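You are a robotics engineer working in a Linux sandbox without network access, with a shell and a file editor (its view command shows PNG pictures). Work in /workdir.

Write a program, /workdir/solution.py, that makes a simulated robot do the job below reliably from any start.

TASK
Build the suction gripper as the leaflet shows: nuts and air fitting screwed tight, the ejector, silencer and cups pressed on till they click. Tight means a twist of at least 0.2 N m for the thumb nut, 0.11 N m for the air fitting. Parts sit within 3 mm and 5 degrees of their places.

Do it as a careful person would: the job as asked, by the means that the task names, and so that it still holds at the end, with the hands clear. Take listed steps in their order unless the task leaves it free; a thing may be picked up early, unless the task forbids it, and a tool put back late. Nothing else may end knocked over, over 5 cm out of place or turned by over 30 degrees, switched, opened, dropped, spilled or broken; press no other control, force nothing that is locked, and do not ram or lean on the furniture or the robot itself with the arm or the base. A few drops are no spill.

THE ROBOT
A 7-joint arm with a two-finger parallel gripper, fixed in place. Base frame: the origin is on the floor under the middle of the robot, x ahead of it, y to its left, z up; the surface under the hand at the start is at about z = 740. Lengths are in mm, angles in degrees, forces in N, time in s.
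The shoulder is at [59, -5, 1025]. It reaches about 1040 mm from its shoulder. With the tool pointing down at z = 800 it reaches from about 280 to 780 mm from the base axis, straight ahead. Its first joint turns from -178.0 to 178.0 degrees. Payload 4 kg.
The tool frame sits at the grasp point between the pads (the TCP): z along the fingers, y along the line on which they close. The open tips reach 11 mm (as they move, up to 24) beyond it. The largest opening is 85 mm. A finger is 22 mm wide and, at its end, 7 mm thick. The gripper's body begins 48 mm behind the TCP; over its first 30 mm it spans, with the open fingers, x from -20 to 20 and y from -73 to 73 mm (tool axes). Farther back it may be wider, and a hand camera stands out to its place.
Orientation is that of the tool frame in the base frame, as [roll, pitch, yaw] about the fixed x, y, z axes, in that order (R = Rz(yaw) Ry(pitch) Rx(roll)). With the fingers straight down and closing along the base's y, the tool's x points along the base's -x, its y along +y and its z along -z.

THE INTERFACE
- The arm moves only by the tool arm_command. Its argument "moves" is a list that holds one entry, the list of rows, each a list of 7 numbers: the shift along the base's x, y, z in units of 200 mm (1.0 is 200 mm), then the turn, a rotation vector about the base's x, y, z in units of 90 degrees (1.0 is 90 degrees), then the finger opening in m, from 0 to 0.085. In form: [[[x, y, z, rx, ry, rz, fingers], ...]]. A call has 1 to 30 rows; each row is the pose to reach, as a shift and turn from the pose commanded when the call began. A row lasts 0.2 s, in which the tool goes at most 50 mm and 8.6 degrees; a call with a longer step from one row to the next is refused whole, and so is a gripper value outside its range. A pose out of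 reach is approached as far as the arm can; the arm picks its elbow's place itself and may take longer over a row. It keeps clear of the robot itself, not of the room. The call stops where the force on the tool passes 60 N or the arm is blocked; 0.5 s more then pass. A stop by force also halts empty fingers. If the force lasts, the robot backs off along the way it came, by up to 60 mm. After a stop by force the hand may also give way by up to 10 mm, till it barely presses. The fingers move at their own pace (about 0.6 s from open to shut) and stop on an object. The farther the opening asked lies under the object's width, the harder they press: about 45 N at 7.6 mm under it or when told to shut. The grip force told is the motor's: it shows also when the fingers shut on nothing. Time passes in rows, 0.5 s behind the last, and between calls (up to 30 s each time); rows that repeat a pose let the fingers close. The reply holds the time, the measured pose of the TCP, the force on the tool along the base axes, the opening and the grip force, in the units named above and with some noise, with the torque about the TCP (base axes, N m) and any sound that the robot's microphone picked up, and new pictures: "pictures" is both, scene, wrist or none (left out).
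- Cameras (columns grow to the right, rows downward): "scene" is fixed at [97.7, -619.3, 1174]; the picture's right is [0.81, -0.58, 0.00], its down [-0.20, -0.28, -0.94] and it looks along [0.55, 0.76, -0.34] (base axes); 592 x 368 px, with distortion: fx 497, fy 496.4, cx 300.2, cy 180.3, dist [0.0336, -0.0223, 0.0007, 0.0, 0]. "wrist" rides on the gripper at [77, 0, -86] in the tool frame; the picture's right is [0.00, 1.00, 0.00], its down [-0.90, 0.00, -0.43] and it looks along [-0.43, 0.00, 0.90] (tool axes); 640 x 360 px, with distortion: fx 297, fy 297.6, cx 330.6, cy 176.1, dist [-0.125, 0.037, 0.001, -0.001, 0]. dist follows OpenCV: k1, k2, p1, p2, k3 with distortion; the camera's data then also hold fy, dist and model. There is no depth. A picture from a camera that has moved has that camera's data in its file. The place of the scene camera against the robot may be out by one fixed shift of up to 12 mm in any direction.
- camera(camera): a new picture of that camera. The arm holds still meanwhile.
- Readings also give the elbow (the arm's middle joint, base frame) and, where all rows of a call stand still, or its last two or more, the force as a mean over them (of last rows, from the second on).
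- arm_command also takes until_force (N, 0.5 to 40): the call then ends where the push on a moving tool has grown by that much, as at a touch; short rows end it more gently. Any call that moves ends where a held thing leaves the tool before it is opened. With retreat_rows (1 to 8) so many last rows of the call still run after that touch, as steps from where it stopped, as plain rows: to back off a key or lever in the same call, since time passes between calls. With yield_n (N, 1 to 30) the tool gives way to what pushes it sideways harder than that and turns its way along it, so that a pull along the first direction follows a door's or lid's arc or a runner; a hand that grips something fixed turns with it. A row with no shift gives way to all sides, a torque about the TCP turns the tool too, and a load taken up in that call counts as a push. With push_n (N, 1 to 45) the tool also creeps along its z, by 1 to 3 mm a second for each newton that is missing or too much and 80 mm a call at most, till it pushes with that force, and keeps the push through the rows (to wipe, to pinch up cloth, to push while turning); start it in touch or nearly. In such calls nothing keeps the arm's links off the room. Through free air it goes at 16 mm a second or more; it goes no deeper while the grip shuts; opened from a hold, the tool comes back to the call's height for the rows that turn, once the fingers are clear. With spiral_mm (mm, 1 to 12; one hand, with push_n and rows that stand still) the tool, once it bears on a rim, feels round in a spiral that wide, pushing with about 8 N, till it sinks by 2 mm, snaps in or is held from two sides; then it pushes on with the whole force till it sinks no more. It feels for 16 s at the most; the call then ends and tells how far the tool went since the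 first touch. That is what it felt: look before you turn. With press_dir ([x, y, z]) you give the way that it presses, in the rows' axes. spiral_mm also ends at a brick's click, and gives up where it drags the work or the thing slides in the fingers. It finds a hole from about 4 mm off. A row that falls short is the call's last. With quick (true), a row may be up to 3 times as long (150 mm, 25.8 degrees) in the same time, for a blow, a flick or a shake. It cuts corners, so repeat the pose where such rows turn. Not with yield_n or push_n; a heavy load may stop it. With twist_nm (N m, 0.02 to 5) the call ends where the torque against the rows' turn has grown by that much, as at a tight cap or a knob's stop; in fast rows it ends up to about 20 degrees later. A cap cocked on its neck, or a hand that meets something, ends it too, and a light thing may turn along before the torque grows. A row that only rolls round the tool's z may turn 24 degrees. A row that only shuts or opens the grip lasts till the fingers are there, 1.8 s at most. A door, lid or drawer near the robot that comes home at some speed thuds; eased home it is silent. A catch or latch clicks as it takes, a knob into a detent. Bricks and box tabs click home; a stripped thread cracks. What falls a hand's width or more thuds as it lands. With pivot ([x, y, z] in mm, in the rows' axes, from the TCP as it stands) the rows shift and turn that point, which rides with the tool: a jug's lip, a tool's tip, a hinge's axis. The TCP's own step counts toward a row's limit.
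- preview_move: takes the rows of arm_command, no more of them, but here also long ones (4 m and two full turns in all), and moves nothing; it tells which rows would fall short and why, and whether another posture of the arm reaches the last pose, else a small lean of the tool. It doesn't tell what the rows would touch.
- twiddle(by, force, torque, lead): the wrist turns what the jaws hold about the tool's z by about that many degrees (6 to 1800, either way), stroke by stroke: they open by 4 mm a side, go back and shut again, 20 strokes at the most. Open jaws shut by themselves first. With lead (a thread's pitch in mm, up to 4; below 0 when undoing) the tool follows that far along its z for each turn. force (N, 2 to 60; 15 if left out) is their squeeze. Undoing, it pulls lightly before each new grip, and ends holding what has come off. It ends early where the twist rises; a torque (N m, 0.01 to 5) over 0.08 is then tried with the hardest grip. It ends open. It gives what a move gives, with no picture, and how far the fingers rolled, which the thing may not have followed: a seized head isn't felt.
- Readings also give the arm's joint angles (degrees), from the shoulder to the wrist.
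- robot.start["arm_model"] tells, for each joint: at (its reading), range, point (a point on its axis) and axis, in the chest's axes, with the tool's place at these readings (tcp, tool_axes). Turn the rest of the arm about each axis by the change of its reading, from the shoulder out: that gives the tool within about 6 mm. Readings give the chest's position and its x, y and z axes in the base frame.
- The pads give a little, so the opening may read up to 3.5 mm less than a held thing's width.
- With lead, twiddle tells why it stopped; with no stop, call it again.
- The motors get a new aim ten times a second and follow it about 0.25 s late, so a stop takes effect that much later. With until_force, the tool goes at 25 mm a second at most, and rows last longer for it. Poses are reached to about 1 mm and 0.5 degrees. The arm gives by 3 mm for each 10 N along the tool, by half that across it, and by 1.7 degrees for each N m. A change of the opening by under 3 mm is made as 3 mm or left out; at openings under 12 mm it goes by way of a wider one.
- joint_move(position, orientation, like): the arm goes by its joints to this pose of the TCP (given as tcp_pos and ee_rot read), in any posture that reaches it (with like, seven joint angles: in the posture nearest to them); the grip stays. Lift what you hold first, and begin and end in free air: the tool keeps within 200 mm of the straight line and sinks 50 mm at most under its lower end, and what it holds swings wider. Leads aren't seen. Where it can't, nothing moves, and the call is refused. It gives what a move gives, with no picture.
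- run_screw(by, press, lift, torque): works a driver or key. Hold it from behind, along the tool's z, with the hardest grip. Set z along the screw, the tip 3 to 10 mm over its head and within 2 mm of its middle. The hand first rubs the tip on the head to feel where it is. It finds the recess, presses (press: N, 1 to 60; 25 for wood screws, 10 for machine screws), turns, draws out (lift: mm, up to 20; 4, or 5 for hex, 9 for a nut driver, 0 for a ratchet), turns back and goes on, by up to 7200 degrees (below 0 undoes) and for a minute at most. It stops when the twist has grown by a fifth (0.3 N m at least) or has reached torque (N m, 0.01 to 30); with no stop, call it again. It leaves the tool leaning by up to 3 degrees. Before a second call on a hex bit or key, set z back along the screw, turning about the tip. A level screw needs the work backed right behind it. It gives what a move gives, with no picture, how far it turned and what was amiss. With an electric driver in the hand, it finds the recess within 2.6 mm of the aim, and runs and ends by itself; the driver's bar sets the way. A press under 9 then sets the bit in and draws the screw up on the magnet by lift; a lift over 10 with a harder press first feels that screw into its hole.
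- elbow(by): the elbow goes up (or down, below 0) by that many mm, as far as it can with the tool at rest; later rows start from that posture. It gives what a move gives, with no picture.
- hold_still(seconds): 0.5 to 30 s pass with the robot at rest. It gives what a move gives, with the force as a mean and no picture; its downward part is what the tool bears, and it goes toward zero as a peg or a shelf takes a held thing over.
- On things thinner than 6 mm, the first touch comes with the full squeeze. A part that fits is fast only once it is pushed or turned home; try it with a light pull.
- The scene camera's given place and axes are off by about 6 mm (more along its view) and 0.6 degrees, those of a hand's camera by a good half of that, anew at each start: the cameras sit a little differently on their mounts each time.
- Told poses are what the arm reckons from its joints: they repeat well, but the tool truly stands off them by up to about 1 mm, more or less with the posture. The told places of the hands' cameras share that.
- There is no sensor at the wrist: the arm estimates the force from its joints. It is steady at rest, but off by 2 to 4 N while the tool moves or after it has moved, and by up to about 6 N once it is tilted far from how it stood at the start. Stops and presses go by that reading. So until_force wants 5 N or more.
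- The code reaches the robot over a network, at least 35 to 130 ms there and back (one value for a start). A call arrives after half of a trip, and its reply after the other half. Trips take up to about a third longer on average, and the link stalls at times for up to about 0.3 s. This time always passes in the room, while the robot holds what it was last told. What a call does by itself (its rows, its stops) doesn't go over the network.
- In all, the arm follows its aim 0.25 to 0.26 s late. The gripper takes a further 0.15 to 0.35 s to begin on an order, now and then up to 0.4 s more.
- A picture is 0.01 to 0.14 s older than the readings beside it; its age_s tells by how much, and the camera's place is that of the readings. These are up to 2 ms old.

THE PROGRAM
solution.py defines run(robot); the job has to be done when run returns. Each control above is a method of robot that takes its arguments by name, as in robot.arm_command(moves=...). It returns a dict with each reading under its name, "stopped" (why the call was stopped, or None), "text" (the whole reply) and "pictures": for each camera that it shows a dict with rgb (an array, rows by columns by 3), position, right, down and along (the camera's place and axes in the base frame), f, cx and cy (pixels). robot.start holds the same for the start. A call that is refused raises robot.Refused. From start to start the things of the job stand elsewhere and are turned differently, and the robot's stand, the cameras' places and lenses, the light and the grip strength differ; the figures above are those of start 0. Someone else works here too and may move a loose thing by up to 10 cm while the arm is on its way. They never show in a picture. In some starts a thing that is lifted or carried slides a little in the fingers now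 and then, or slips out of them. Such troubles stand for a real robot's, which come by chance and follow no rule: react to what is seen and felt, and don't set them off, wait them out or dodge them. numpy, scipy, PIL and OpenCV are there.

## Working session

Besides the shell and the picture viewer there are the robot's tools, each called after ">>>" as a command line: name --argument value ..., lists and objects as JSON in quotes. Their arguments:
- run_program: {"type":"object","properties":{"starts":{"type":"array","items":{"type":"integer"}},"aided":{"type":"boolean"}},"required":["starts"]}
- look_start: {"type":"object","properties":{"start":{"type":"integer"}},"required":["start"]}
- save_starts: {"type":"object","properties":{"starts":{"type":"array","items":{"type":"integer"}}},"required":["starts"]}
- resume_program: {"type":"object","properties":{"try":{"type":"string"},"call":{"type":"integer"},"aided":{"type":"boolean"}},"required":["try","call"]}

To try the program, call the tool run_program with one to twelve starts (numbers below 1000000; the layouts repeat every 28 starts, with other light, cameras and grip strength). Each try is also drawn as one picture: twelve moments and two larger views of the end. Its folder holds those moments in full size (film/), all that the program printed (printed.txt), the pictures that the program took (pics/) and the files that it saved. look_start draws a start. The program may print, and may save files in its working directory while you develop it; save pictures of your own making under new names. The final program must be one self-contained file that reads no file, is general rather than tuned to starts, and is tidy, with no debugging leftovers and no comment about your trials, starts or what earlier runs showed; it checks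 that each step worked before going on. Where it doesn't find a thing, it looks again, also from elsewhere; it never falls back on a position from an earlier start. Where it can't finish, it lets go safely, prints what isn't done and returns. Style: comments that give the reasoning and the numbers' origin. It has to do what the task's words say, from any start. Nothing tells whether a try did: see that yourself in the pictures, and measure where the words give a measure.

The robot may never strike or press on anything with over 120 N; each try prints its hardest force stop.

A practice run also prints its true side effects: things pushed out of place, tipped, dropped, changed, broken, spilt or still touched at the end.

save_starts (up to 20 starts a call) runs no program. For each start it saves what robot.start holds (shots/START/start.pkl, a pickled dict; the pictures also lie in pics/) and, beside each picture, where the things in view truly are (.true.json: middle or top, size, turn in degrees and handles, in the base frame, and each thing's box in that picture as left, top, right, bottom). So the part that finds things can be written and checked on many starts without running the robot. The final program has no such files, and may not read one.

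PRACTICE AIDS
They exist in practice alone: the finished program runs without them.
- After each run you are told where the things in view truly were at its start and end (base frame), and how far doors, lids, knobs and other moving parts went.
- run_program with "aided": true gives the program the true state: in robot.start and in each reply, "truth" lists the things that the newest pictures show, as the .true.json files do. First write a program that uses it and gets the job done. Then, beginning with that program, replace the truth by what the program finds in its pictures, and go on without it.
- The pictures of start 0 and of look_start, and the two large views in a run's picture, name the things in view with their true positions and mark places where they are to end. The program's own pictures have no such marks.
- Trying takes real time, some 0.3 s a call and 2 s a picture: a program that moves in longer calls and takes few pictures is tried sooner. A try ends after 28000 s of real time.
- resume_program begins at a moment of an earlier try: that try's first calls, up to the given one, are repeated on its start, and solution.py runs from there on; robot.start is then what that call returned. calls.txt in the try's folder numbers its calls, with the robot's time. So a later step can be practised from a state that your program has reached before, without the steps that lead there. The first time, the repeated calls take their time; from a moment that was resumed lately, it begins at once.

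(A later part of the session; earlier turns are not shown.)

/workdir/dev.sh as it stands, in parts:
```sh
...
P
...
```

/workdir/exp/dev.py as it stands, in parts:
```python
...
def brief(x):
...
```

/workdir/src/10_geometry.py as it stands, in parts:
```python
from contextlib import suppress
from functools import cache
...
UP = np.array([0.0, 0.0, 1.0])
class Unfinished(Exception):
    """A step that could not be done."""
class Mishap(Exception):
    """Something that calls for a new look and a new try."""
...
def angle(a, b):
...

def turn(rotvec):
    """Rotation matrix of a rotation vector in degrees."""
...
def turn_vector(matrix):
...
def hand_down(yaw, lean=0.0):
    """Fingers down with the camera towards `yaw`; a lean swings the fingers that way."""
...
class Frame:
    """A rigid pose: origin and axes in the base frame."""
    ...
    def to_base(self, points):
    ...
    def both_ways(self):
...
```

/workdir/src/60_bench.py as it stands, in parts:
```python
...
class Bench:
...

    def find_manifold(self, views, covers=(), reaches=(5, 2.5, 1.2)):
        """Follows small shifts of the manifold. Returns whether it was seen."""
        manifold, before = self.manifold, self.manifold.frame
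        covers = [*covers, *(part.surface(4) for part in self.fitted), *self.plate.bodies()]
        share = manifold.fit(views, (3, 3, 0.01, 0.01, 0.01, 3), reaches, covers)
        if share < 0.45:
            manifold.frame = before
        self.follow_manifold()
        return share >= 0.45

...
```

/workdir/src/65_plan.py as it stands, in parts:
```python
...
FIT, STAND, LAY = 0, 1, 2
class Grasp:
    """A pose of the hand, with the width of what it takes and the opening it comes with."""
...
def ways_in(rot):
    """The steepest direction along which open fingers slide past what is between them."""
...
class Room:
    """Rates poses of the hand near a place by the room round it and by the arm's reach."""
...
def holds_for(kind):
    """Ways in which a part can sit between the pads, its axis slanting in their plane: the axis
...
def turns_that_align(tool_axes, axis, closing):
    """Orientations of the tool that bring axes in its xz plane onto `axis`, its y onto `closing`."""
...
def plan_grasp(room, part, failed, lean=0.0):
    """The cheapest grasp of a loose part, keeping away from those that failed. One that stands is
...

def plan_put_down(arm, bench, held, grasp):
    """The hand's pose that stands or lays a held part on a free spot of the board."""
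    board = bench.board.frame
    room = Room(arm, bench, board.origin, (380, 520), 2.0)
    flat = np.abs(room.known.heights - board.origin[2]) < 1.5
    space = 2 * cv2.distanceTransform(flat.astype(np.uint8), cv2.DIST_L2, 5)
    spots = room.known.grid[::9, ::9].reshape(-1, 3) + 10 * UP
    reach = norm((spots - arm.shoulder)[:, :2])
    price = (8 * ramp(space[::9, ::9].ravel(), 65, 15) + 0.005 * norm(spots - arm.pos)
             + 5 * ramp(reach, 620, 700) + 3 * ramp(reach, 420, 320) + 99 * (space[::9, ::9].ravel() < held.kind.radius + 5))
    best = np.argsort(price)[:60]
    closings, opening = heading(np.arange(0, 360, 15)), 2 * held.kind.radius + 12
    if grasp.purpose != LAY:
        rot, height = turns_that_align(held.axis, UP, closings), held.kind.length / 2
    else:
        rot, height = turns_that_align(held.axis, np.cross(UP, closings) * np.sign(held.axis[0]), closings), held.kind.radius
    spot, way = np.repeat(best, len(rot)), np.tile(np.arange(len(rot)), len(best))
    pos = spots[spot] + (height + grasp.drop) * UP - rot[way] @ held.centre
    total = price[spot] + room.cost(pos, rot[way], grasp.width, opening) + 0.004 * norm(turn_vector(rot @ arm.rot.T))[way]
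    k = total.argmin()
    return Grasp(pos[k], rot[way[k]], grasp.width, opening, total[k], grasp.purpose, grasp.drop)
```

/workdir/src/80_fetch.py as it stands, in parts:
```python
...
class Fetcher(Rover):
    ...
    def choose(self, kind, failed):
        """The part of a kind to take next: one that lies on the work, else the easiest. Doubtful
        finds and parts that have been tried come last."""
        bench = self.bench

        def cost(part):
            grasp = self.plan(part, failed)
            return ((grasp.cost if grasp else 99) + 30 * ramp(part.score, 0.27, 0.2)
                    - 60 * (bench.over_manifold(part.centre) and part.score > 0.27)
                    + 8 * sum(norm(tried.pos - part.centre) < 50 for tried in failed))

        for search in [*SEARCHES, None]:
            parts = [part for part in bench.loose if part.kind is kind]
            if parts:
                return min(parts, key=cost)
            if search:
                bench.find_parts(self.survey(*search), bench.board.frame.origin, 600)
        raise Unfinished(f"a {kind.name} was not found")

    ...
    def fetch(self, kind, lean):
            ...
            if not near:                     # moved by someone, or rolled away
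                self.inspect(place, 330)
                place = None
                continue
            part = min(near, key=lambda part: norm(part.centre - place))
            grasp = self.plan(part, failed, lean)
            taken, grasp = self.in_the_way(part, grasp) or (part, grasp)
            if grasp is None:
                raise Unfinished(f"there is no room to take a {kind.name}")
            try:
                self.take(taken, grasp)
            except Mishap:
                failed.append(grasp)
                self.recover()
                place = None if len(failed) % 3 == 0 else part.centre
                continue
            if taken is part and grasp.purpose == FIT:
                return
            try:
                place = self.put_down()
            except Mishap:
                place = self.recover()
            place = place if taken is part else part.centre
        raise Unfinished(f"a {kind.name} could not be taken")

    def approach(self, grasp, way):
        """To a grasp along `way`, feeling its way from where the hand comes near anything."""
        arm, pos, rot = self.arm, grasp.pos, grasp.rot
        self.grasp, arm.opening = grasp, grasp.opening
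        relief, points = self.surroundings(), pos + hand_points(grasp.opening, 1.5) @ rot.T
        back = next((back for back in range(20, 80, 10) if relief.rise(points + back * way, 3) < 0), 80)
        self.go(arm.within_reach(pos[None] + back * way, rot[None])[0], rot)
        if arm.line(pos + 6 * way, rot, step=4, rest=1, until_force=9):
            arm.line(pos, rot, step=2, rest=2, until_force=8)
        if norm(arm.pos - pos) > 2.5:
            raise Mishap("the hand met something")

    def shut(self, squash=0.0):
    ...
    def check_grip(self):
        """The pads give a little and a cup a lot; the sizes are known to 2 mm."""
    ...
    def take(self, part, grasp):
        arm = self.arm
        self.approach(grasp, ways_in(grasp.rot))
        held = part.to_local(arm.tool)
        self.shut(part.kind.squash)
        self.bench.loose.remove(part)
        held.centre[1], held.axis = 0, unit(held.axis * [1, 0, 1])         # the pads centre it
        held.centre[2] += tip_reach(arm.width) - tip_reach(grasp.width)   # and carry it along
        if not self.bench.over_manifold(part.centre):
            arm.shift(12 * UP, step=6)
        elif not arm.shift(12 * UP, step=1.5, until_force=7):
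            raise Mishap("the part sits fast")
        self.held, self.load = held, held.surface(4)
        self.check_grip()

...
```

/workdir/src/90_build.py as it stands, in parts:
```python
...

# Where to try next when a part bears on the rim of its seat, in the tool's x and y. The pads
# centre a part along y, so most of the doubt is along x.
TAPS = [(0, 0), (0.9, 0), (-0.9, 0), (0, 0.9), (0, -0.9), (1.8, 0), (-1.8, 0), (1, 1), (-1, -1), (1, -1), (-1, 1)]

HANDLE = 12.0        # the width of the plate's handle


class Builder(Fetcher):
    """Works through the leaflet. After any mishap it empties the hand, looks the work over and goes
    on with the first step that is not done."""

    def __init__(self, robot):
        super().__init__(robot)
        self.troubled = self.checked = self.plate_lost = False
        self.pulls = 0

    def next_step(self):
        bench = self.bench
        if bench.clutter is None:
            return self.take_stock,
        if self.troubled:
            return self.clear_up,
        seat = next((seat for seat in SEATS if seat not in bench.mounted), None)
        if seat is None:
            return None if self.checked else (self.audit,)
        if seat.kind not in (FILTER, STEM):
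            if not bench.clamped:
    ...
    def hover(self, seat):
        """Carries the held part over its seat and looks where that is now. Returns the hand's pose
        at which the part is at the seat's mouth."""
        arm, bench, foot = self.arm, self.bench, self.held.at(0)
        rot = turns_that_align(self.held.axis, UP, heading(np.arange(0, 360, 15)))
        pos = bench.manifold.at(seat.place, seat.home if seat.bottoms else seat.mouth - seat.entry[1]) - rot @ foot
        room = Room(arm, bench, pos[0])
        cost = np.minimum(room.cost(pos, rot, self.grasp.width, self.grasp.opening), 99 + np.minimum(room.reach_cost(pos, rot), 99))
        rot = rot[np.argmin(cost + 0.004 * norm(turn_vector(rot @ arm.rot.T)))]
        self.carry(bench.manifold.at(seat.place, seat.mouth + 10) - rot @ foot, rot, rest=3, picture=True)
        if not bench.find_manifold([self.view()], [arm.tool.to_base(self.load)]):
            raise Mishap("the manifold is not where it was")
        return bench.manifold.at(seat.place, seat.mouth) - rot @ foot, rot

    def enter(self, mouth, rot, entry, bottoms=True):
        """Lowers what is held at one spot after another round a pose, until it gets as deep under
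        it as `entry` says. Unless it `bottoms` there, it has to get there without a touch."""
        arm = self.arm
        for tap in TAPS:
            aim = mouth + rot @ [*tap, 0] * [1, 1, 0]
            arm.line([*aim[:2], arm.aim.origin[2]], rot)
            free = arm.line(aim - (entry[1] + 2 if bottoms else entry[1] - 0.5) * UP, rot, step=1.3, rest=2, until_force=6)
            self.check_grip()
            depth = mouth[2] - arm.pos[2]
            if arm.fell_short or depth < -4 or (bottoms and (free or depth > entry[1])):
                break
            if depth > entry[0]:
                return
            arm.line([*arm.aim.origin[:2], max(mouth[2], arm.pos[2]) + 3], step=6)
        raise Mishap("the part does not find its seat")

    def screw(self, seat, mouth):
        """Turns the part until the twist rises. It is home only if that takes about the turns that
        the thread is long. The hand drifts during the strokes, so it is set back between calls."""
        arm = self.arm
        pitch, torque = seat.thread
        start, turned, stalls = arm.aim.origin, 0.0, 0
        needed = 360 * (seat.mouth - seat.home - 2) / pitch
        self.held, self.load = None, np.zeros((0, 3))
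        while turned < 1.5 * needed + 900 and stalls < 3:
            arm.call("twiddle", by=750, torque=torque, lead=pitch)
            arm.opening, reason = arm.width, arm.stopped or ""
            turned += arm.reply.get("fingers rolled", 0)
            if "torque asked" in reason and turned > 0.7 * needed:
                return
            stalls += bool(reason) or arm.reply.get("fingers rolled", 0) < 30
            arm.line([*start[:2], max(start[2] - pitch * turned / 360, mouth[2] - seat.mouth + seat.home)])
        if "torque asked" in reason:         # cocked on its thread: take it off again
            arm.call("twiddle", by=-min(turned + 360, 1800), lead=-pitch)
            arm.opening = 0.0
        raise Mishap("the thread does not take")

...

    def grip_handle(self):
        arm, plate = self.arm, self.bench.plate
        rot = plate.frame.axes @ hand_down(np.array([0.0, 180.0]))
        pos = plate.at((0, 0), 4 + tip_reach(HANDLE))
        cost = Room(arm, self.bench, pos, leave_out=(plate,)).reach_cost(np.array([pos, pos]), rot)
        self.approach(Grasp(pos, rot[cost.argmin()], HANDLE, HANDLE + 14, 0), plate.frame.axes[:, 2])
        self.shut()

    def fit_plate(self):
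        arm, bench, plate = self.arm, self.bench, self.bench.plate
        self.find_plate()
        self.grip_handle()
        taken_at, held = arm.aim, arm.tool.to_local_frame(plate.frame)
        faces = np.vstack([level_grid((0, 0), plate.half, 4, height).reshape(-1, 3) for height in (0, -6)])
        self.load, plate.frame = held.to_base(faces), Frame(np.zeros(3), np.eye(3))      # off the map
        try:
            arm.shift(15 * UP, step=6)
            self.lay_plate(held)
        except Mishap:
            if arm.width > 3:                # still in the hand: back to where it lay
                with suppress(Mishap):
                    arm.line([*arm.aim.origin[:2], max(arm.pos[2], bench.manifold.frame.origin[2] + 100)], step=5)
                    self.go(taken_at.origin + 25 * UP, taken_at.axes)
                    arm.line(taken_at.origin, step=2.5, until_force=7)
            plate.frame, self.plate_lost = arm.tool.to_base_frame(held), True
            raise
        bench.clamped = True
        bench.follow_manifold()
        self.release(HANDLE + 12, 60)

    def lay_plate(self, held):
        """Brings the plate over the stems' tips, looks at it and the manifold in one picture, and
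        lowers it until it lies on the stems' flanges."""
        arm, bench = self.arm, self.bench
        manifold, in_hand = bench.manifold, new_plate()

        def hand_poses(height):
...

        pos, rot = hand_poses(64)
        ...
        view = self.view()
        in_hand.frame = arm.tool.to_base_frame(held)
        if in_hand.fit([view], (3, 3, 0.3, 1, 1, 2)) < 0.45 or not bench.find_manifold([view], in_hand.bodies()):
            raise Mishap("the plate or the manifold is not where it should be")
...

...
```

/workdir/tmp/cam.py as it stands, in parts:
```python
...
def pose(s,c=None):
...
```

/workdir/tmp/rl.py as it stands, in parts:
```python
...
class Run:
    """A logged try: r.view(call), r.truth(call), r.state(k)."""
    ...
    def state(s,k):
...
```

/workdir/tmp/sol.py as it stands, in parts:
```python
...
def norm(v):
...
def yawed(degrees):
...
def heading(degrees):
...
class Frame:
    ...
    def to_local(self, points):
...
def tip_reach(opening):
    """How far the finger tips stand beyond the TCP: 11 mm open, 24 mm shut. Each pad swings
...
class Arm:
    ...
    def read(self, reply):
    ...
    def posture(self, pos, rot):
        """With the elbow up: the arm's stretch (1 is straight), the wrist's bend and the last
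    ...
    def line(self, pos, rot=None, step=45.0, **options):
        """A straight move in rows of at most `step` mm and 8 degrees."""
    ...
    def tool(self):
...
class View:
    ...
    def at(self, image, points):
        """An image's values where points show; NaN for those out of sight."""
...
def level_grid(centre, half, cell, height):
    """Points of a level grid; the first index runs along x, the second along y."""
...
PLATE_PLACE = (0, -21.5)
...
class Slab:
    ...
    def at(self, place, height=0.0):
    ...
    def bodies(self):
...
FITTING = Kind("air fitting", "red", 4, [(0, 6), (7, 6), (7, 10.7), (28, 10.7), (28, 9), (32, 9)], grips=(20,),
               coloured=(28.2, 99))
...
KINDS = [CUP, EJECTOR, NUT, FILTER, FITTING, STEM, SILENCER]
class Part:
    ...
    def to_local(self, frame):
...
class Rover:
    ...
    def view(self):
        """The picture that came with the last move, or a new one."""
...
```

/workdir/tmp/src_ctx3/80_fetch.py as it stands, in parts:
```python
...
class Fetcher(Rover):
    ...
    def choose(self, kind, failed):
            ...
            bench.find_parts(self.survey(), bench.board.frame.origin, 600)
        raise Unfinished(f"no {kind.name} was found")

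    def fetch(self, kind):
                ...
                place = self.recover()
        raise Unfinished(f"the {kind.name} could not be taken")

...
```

```bash
cd /workdir/tmp; cat > tap.py <<'E'
from lib import *
rng=np.random.default_rng(0)
S=level_grid((0,0),(3.3,3.3),0.3,0).reshape(-1,3)
T0=np.array([(0, 0), (0.9, 0), (-0.9, 0), (0, 0.9), (0, -0.9), (1.8, 0), (-1.8, 0), (1, 1), (-1, -1), (1, -1), (-1, 1)])
def run(e,flat,P,rad):
    tried=[];D=[]
    for n in range(20):
        if P is None:
            if n>=11: break
            tap=np.r_[T0[n],0]
        elif not tried: tap=np.zeros(3)
        else:
            g=norm(S[:,None]-np.array(tried)); d=np.array(D)
            tap=S[np.argmin(P[0]*norm(S)**2+P[1]*np.minimum(g,3)@(d-d.mean())+P[2]*np.exp(-(g/P[3])**2).sum(1))]
        p=tap+np.r_[rng.normal(0,.3,2),0]; dist=norm(p-e)
        if dist<rad: return n+1
        tried.append(p); D.append((0 if flat else np.clip(3.6-1.3*dist,0,2.9))+rng.normal(0,.3))
    return 25
for P in [None,(.35,1,3,.7),(.35,2,3,.7),(.35,1,3,.9),(.25,1,4,.8),(.25,.6,3,.8),(.25,1.5,5,.8)]:
    out=[]
    for flat,rad in ((0,.7),(1,.7),(0,.45)):
        for E in (0.8,1.6,2.4):
            r=np.array([run(E*heading(rng.uniform(0,360)),flat,P,rad) for _ in range(150)]); out.append('%4.1f/%2.0f%%'%(r.mean(),100*(r>20).mean()))
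    print(P,*out)
E
python3 tap.py
```

```text
None  4.0/ 6% 11.0/21% 23.5/91%  4.8/ 9% 12.2/29% 23.5/91% 11.2/34% 17.4/55% 24.0/95%
(0.35, 1, 3, 0.7)  3.1/ 0%  4.3/ 0%  5.7/ 0%  5.4/ 9%  9.9/14% 15.2/25% 10.5/12%  9.4/ 9%  8.8/ 5%
(0.35, 2, 3, 0.7)  3.1/ 0%  4.5/ 0%  5.5/ 0%  4.8/ 5% 10.6/19% 18.0/49%  9.0/ 3%  8.5/ 5%  7.2/ 1%
(0.35, 1, 3, 0.9)  4.2/ 0%  4.6/ 0%  5.8/ 0%  6.4/11%  9.3/16% 14.9/27% 13.1/25% 10.0/12% 10.7/15%
(0.25, 1, 4, 0.8)  4.5/ 0%  4.8/ 0%  5.7/ 0%  8.9/22%  9.7/21% 15.6/35% 13.9/23% 12.2/18% 11.4/14%
(0.25, 0.6, 3, 0.8)  4.6/ 0%  4.9/ 0%  5.9/ 0%  8.0/15%  8.0/ 9% 14.7/25% 12.8/23% 11.5/21% 11.0/15%
(0.25, 1.5, 5, 0.8)  4.7/ 0%  5.0/ 0%  5.3/ 0%  9.1/21% 10.8/25% 15.1/31% 13.5/19% 10.1/11%  9.9/12%
```

```bash
cd /workdir; cp -r src tmp/src_ctx4; python3 - <<'E'
import re
def sub(f,a,b):
    s=open(f).read(); assert s.count(a)==1,(f,a,s.count(a)); open(f,'w').write(s.replace(a,b))
B='src/90_build.py'
sub(B,'''# Where to try next when a part bears on the rim of its seat, in the tool's x and y. The pads
# centre a part along y, so most of the doubt is along x.
TAPS = [(0, 0), (0.9, 0), (-0.9, 0), (0, 0.9), (0, -0.9), (1.8, 0), (-1.8, 0), (1, 1), (-1, -1), (1, -1), (-1, 1)]

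HANDLE = 12.0        # the width of the plate's handle
''','''HANDLE = 12.0        # the width of the plate's handle


def next_tap(taps):
    """Where to try next for a part that bore on its seat's rim at these offsets from the mouth.
    The seat is likely within 1.2 mm of where it was seen, not within 0.7 mm of a spot that was
    tried, and on the side where the part sank deepest into the chamfer."""
    spots = level_grid((0, 0), (3.3, 3.3), 0.3, 0).reshape(-1, 3)
    gaps, heights = norm((spots[:, None] - taps)[..., :2]), taps[:, 2]
    return spots[np.argmin(0.35 * norm(spots) ** 2 + 3 * np.exp(-(gaps / 0.7) ** 2).sum(1)
                           - 1.5 * np.minimum(gaps, 3) @ (heights - heights.mean()))]
''')
sub(B,'''        self.pulls = 0

''','''        self.pulls = 0
        self.tries = defaultdict(int)        # by purpose: how often each pose of the hand was tried

    def pick(self, purpose, costs):
        """The index of the cheapest pose. Each one gets dearer with use, so a new try differs."""
        if not np.isfinite(costs).any():
            raise Unfinished("the hand has no way to the work")
        index = np.argmin(costs + 3 * self.tries[purpose])
        self.tries[purpose] += np.arange(len(costs)) == index
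        return index

''')
sub(B,'''        rot = rot[np.argmin(cost + 0.004 * norm(turn_vector(rot @ arm.rot.T)))]''','''        rot = rot[self.pick(seat, cost + 0.004 * norm(turn_vector(rot @ arm.rot.T)))]''')
sub(B,'''        if not bench.find_manifold([self.view()], [arm.tool.to_base(self.load)]):''','''        # Little of the manifold shows from here, so the touch has the last word.
        if not bench.find_manifold([self.view()], [arm.tool.to_base(self.load)], least=0.33):''')
s=open(B).read()
a=s.index('    def enter('); b=s.index('    def screw(')
s=s[:a]+'''    def enter(self, mouth, rot, entry, bottoms=True):
        """Lowers what is held at one spot after another round a pose, until it gets as deep under
        it as `entry` says. What `bottoms` there is sent deeper, so that its stop is felt."""
        arm, aim, taps = self.arm, mouth, []
        for _ in range(18):
            arm.line([*aim[:2], arm.aim.origin[2]], rot)
            arm.line(aim - (entry[1] + 2 if bottoms else entry[1] - 0.5) * UP, rot, step=1.3, rest=2, until_force=6)
            self.check_grip()
            depth = mouth[2] - arm.pos[2]
            if arm.fell_short or depth < -4 or (bottoms and depth > entry[1]):
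                break
            if depth > entry[0]:
                return
            taps.append(arm.pos - mouth)
            aim = mouth + next_tap(np.array(taps))
            arm.line([*arm.aim.origin[:2], max(mouth[2], arm.pos[2]) + 3], step=6)
        raise Mishap("the part does not find its seat")

'''+s[b:]
a=s.index('    def grip_handle('); b=s.index('    def fit_plate(')
s=s[:a]+'''    def grip_handle(self):
        """Takes the handle by its long sides. The hand may slant along it, where the arm's reach or
        the room needs that at the plate or over the manifold."""
        arm, bench = self.arm, self.bench
        slants = np.repeat([0, -10, 10, -20, 20], 2)
        holds = hand_down(np.resize([0.0, 180.0], len(slants)), 0.0) @ turn(np.outer(slants, [0, 1, 0]))
        grips = np.outer(4 + 11 * np.abs(holds[:, 0, 2]), UP) - tip_reach(HANDLE) * holds[:, :, 2]

        def costs(frame):
            room = Room(arm, bench, frame.origin, leave_out=(bench.plate,))
            return room.cost(frame.to_base(grips), frame.axes @ holds, HANDLE, HANDLE + 12)

        plate, home = bench.plate.frame, Frame(bench.manifold.at(PLATE_PLACE, 10), bench.manifold.frame.axes)
        there = np.minimum(np.minimum(*map(costs, home.both_ways())), 99)
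        k = self.pick(bench.plate, costs(plate) + there + 0.2 * np.abs(slants))
        self.approach(Grasp(plate.to_base(grips[k]), plate.axes @ holds[k], HANDLE, HANDLE + 14, 0))
        self.shut()

'''+s[b:]
open(B,'w').write(s)
sub('src/10_geometry.py','from contextlib','from collections import defaultdict\nfrom contextlib')
F='src/80_fetch.py'
sub(F,'''    def approach(self, grasp, way):
        """To a grasp along `way`, feeling its way from where the hand comes near anything."""
        arm, pos, rot = self.arm, grasp.pos, grasp.rot
''','''    def approach(self, grasp):
        """To a grasp, feeling its way from where the hand comes near anything."""
        arm, pos, rot, way = self.arm, grasp.pos, grasp.rot, ways_in(grasp.rot)
''')
sub(F,'self.approach(grasp, ways_in(grasp.rot))','self.approach(grasp)')
sub(F,'f"a {kind.name} was not found"','f"no {kind.name} was found"')
sub(F,'f"there is no room to take a {kind.name}"','f"there is no room to take the {kind.name}"')
sub(F,'f"a {kind.name} could not be taken"','f"the {kind.name} could not be taken"')
E='src/60_bench.py'
sub(E,'''    def find_manifold(self, views, covers=(), reaches=(5, 2.5, 1.2)):
        """Follows small shifts of the manifold. Returns whether it was seen."""''','''    def find_manifold(self, views, covers=(), reaches=(5, 2.5, 1.2), least=0.55):
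        """Follows small shifts of the manifold. Returns whether it was seen: a true fit has some
        70 % of the contour on edges, a false one 30 %."""''')
sub(E,'if share < 0.45:','if share < least:')
sub(E,'return share >= 0.45','return share >= least')
sub(B,'not bench.find_manifold([view], in_hand.bodies())','not bench.find_manifold([view], in_hand.bodies(), least=0.4)')
P='src/65_plan.py'
sub(P,'''    total = price[spot] + room.cost(pos, rot[way], grasp.width, opening) + 0.004 * norm(turn_vector(rot @ arm.rot.T))[way]
''','''    total = price[spot] + room.cost(pos, rot[way], grasp.width, opening) + 0.004 * norm(turn_vector(rot @ arm.rot.T))[way]
    if grasp.purpose == LAY:                 # the hand then has to come slanting over the part's upper end
        axes, centres, widths, costs, _, _ = holds_for(held.kind)
        k = np.argmin(costs + np.abs(angle(axes, -UP) - 50))
        turns = [turns_that_align(axes[k] * [side, 1, 1], rot @ held.axis, closings * side * np.sign(held.axis[0] * axes[k, 0]) * side)
                 for side in (1, -1)]
        total += 0
''')
open('tmp/x','w')
E
cd tmp; python3 - <<'E'
from lib import *
for kind in KINDS:
    axes, centres, widths, costs, purposes, drops = holds_for(kind)
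    sl=np.round(np.degrees(np.arctan2(axes[:,0],-axes[:,2]))).astype(int)
    print(kind.name,' '.join(f"{s}:{costs[sl==s].min():.0f}" for s in np.unique(sl) if s>=-100 and s<=100))
E
```

```text
cup -100:25 -90:25 -80:25 -70:25 -60:25 -50:14 -40:13 -30:13 -20:13 -10:13 0:13 10:13 20:13 30:13 40:13 50:13 60:14 70:20 80:25 90:25 100:25
ejector -100:24 -90:24 -80:24 -70:24 -60:14 -50:12 -40:12 -30:12 -20:12 -10:12 0:12 10:12 20:12 30:12 40:12 50:12 60:13 70:14 80:20 90:24 100:24
thumb nut -100:24 -90:24 -80:24 -70:24 -60:24 -50:17 -40:13 -30:13 -20:13 -10:13 0:13 10:13 20:13 30:13 40:13 50:14 60:14 70:24 80:24 90:24 100:24
filter -100:24 -90:24 -80:24 -70:25 -60:25 -50:17 -40:13 -30:13 -20:13 -10:13 0:13 10:13 20:13 30:13 40:13 50:14 60:14 70:25 80:24 90:24 100:24
air fitting -100:24 -90:24 -80:24 -70:24 -60:24 -50:13 -40:12 -30:12 -20:12 -10:12 0:12 10:12 20:12 30:12 40:12 50:12 60:13 70:19 80:24 90:24 100:24
stem -100:24 -90:24 -80:24 -70:24 -60:14 -50:12 -40:12 -30:12 -20:12 -10:12 0:12 10:12 20:12 30:12 40:12 50:12 60:13 70:14 80:20 90:24 100:24
silencer -100:24 -90:24 -80:24 -70:24 -60:24 -50:13 -40:12 -30:12 -20:12 -10:12 0:12 10:12 20:12 30:12 40:12 50:12 60:13 70:19 80:24 90:24 100:24
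```

```bash
cd /workdir; python3 - <<'E'
def sub(f,a,b):
    s=open(f).read(); assert s.count(a)==1,(f,a,s.count(a)); open(f,'w').write(s.replace(a,b))
P='src/65_plan.py'; B='src/90_build.py'
s=open(P).read()
a=s.index('    if grasp.purpose == LAY:                 # the hand'); b=s.index('    k = total.argmin()\n    return Grasp(pos[k], rot[way[k]]')
s=s[:a]+'''    if grasp.purpose == LAY:
        total += np.minimum(cost_of_raising(room, held.kind, spots[spot] + height * UP, rot[way] @ held.axis), 30)
'''+s[b:]
s=s.replace('''def plan_put_down(''','''def cost_of_raising(room, kind, centres, axes):
    """How hard it is to take parts that lie level so that they can be stood up: the hand has to
    come over their upper ends, at about 50 degrees to their axes."""
    slants, middles, widths, costs, _, _ = holds_for(kind)
    choices = []
    for side in (-1, 1):
        k = np.argmin(costs + angle(slants, turn([0, 50 * side, 0]) @ -UP))
        rot = turns_that_align(slants[k], axes, np.sign(slants[k, 0]) * np.cross(axes, UP))
        choices.append(room.cost(centres - rot @ middles[k], rot, widths[k], widths[k] + 13))
    return np.min(choices, 0)


def plan_put_down(''')
open(P,'w').write(s)
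sub(B,'''        if not np.isfinite(costs).any():
            raise Unfinished("the hand has no way to the work")
        index = np.argmin(costs + 3 * self.tries[purpose])''','''        index = np.argmin(np.minimum(costs, 300) + 3 * self.tries[purpose])''')
E
cd tmp; cat > t1.py <<'E'
from rl import *
r=Run('014_start8',12); b=r.bench
p=[p for p in b.loose if p.kind is FITTING][0]; print(brief(p))
g=plan_grasp(Room(r.arm,b,p.centre,leave_out=(p,)),p,[]); print(brief(g))
held=p.to_local(Frame(g.pos,g.rot)); b.loose.remove(p); t=time.time()
g2=plan_put_down(r.arm,b,held,g); print(brief(g2),time.time()-t); p=held.to_base(Frame(g2.pos,g2.rot)); print(brief(p))
print(brief(plan_grasp(Room(r.arm,b,p.centre,leave_out=(p,)),p,[])))
# handle
class Stop(Exception): pass
for name,k in (('014_start9',9),('014_start16',13),('014_start1',9),('014_start15',9)):
    r=Run(name); r.state(max(x for x in r.ks if x<=k)); B=Builder.__new__(Builder); B.arm,B.bench,B.tries=r.arm,r.bench,defaultdict(int)
    if name[-1]=='9': B.bench.plate.frame=Frame([399.8,105.8,762],turn([0,-22.6,0])@yawed(91.35))
    B.approach=lambda g: print(name,brief(g),r.arm.posture(g.pos,g.rot)); B.shut=lambda:0
    for i in range(3): B.grip_handle()
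E
python3 t1.py
```

```text
<air fitting [609.07  40.61 760.42] ax[-100   -4   -1] s0.37>
<G2 [610.97  35.47 779.86] lean15 yaw2 w21/34 c25.7 d0.0>
<G2 [504.93   9.57 780.48] lean0 yaw-0 w21/33 c30.8 d0.0> 0.7255916595458984
<air fitting [502.93   9.57 760.38] ax[-100    0    0] s0.37>
<G2 [504.93   9.57 776.48] lean0 yaw-0 w21/34 c24.0 d0.0>
014_start9 <G0 [387.86 114.11 790.17] lean30 yaw87 w12/26 c0.0 d0.0> (0.41943398150860944, 31.75678351355968, -28.23733503294429)
014_start9 <G0 [387.86 114.11 790.17] lean30 yaw87 w12/26 c0.0 d0.0> (0.41943398150860944, 31.75678351355968, -28.23733503294429)
014_start9 <G0 [387.86 114.11 790.17] lean30 yaw87 w12/26 c0.0 d0.0> (0.41943398150860944, 31.75678351355968, -28.23733503294429)
014_start16 <G0 [526.14  29.35 792.47] lean0 yaw102 w12/26 c0.0 d0.0> (0.6459472934646575, 39.19574716426154, 98.5909329799107)
014_start16 <G0 [526.14  29.35 792.47] lean0 yaw-78 w12/26 c0.0 d0.0> (0.6459472934646575, 39.19574716426154, -81.40906702008931)
014_start16 <G0 [525.23  33.47 794.  ] lean10 yaw103 w12/26 c0.0 d0.0> (0.6380940477115173, 38.94607595320944, 78.95933134898785)
014_start1 <G0 [524.95  -0.72 792.19] lean0 yaw89 w12/26 c0.0 d0.0> (0.6436253630952401, 39.019809988655304, 88.86866194721193)
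014_start1 <G0 [524.95  -0.72 792.19] lean0 yaw-91 w12/26 c0.0 d0.0> (0.6436253630952401, 39.019809988655304, -91.1313380527881)
014_start1 <G0 [525.03   3.5  793.73] lean10 yaw89 w12/26 c0.0 d0.0> (0.6490795525477282, 41.53566073937816, 70.37494039948739)
014_start15 <G0 [542.78 130.73 792.08] lean0 yaw-90 w12/26 c0.0 d0.0> (0.6908683562945623, 43.271799981944284, -105.02708400432164)
014_start15 <G0 [542.78 130.73 792.08] lean0 yaw90 w12/26 c0.0 d0.0> (0.6908683562945623, 43.271799981944284, 74.97291599567836)
014_start15 <G0 [542.8  126.52 793.63] lean10 yaw90 w12/26 c0.0 d0.0> (0.6743163927231519, 40.89663344492769, 92.96219206160585)
```

```bash
cd /workdir; python3 - <<'E'
def sub(f,a,b):
    s=open(f).read(); assert s.count(a)==1,(f,a,s.count(a)); open(f,'w').write(s.replace(a,b))
P='src/65_plan.py'
s=open(P).read()
a=s.index('def cost_of_raising('); b=s.index('def plan_put_down(')
s=s[:a]+'''def cost_of_raising(room, kind, centres, axes):
    """How hard it is to take parts that lie level so that they can be stood up: the hand has to
    come over their upper ends, at about 50 degrees to their axes."""
    choices = []
    for side in (-1, 1):
        rot = turns_that_align(turn([0, -50 * side, 0]) @ -UP, axes, side * np.cross(axes, UP))
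        choices.append(room.cost(centres + 5 * UP - 22 * rot[..., 2], rot, 2 * kind.radius, 2 * kind.radius + 13))
    return np.min(choices, 0)


'''+s[b:]
open(P,'w').write(s)
E
cd tmp; python3 t1.py | head -5
```

```text
<air fitting [609.07  40.61 760.42] ax[-100   -4   -1] s0.37>
<G2 [610.97  35.47 779.86] lean15 yaw2 w21/34 c25.7 d0.0>
<G2 [503.93  11.3  780.48] lean0 yaw60 w21/33 c1.0 d0.0> 0.7002451419830322
<air fitting [502.93   9.57 760.38] ax[-50 -87   0] s0.37>
<G1 [497.9    0.86 777.79] lean30 yaw-120 w21/34 c13.7 d0.0>
```

```bash
cd /workdir; ./dev.sh
```

```text
(no output)
```

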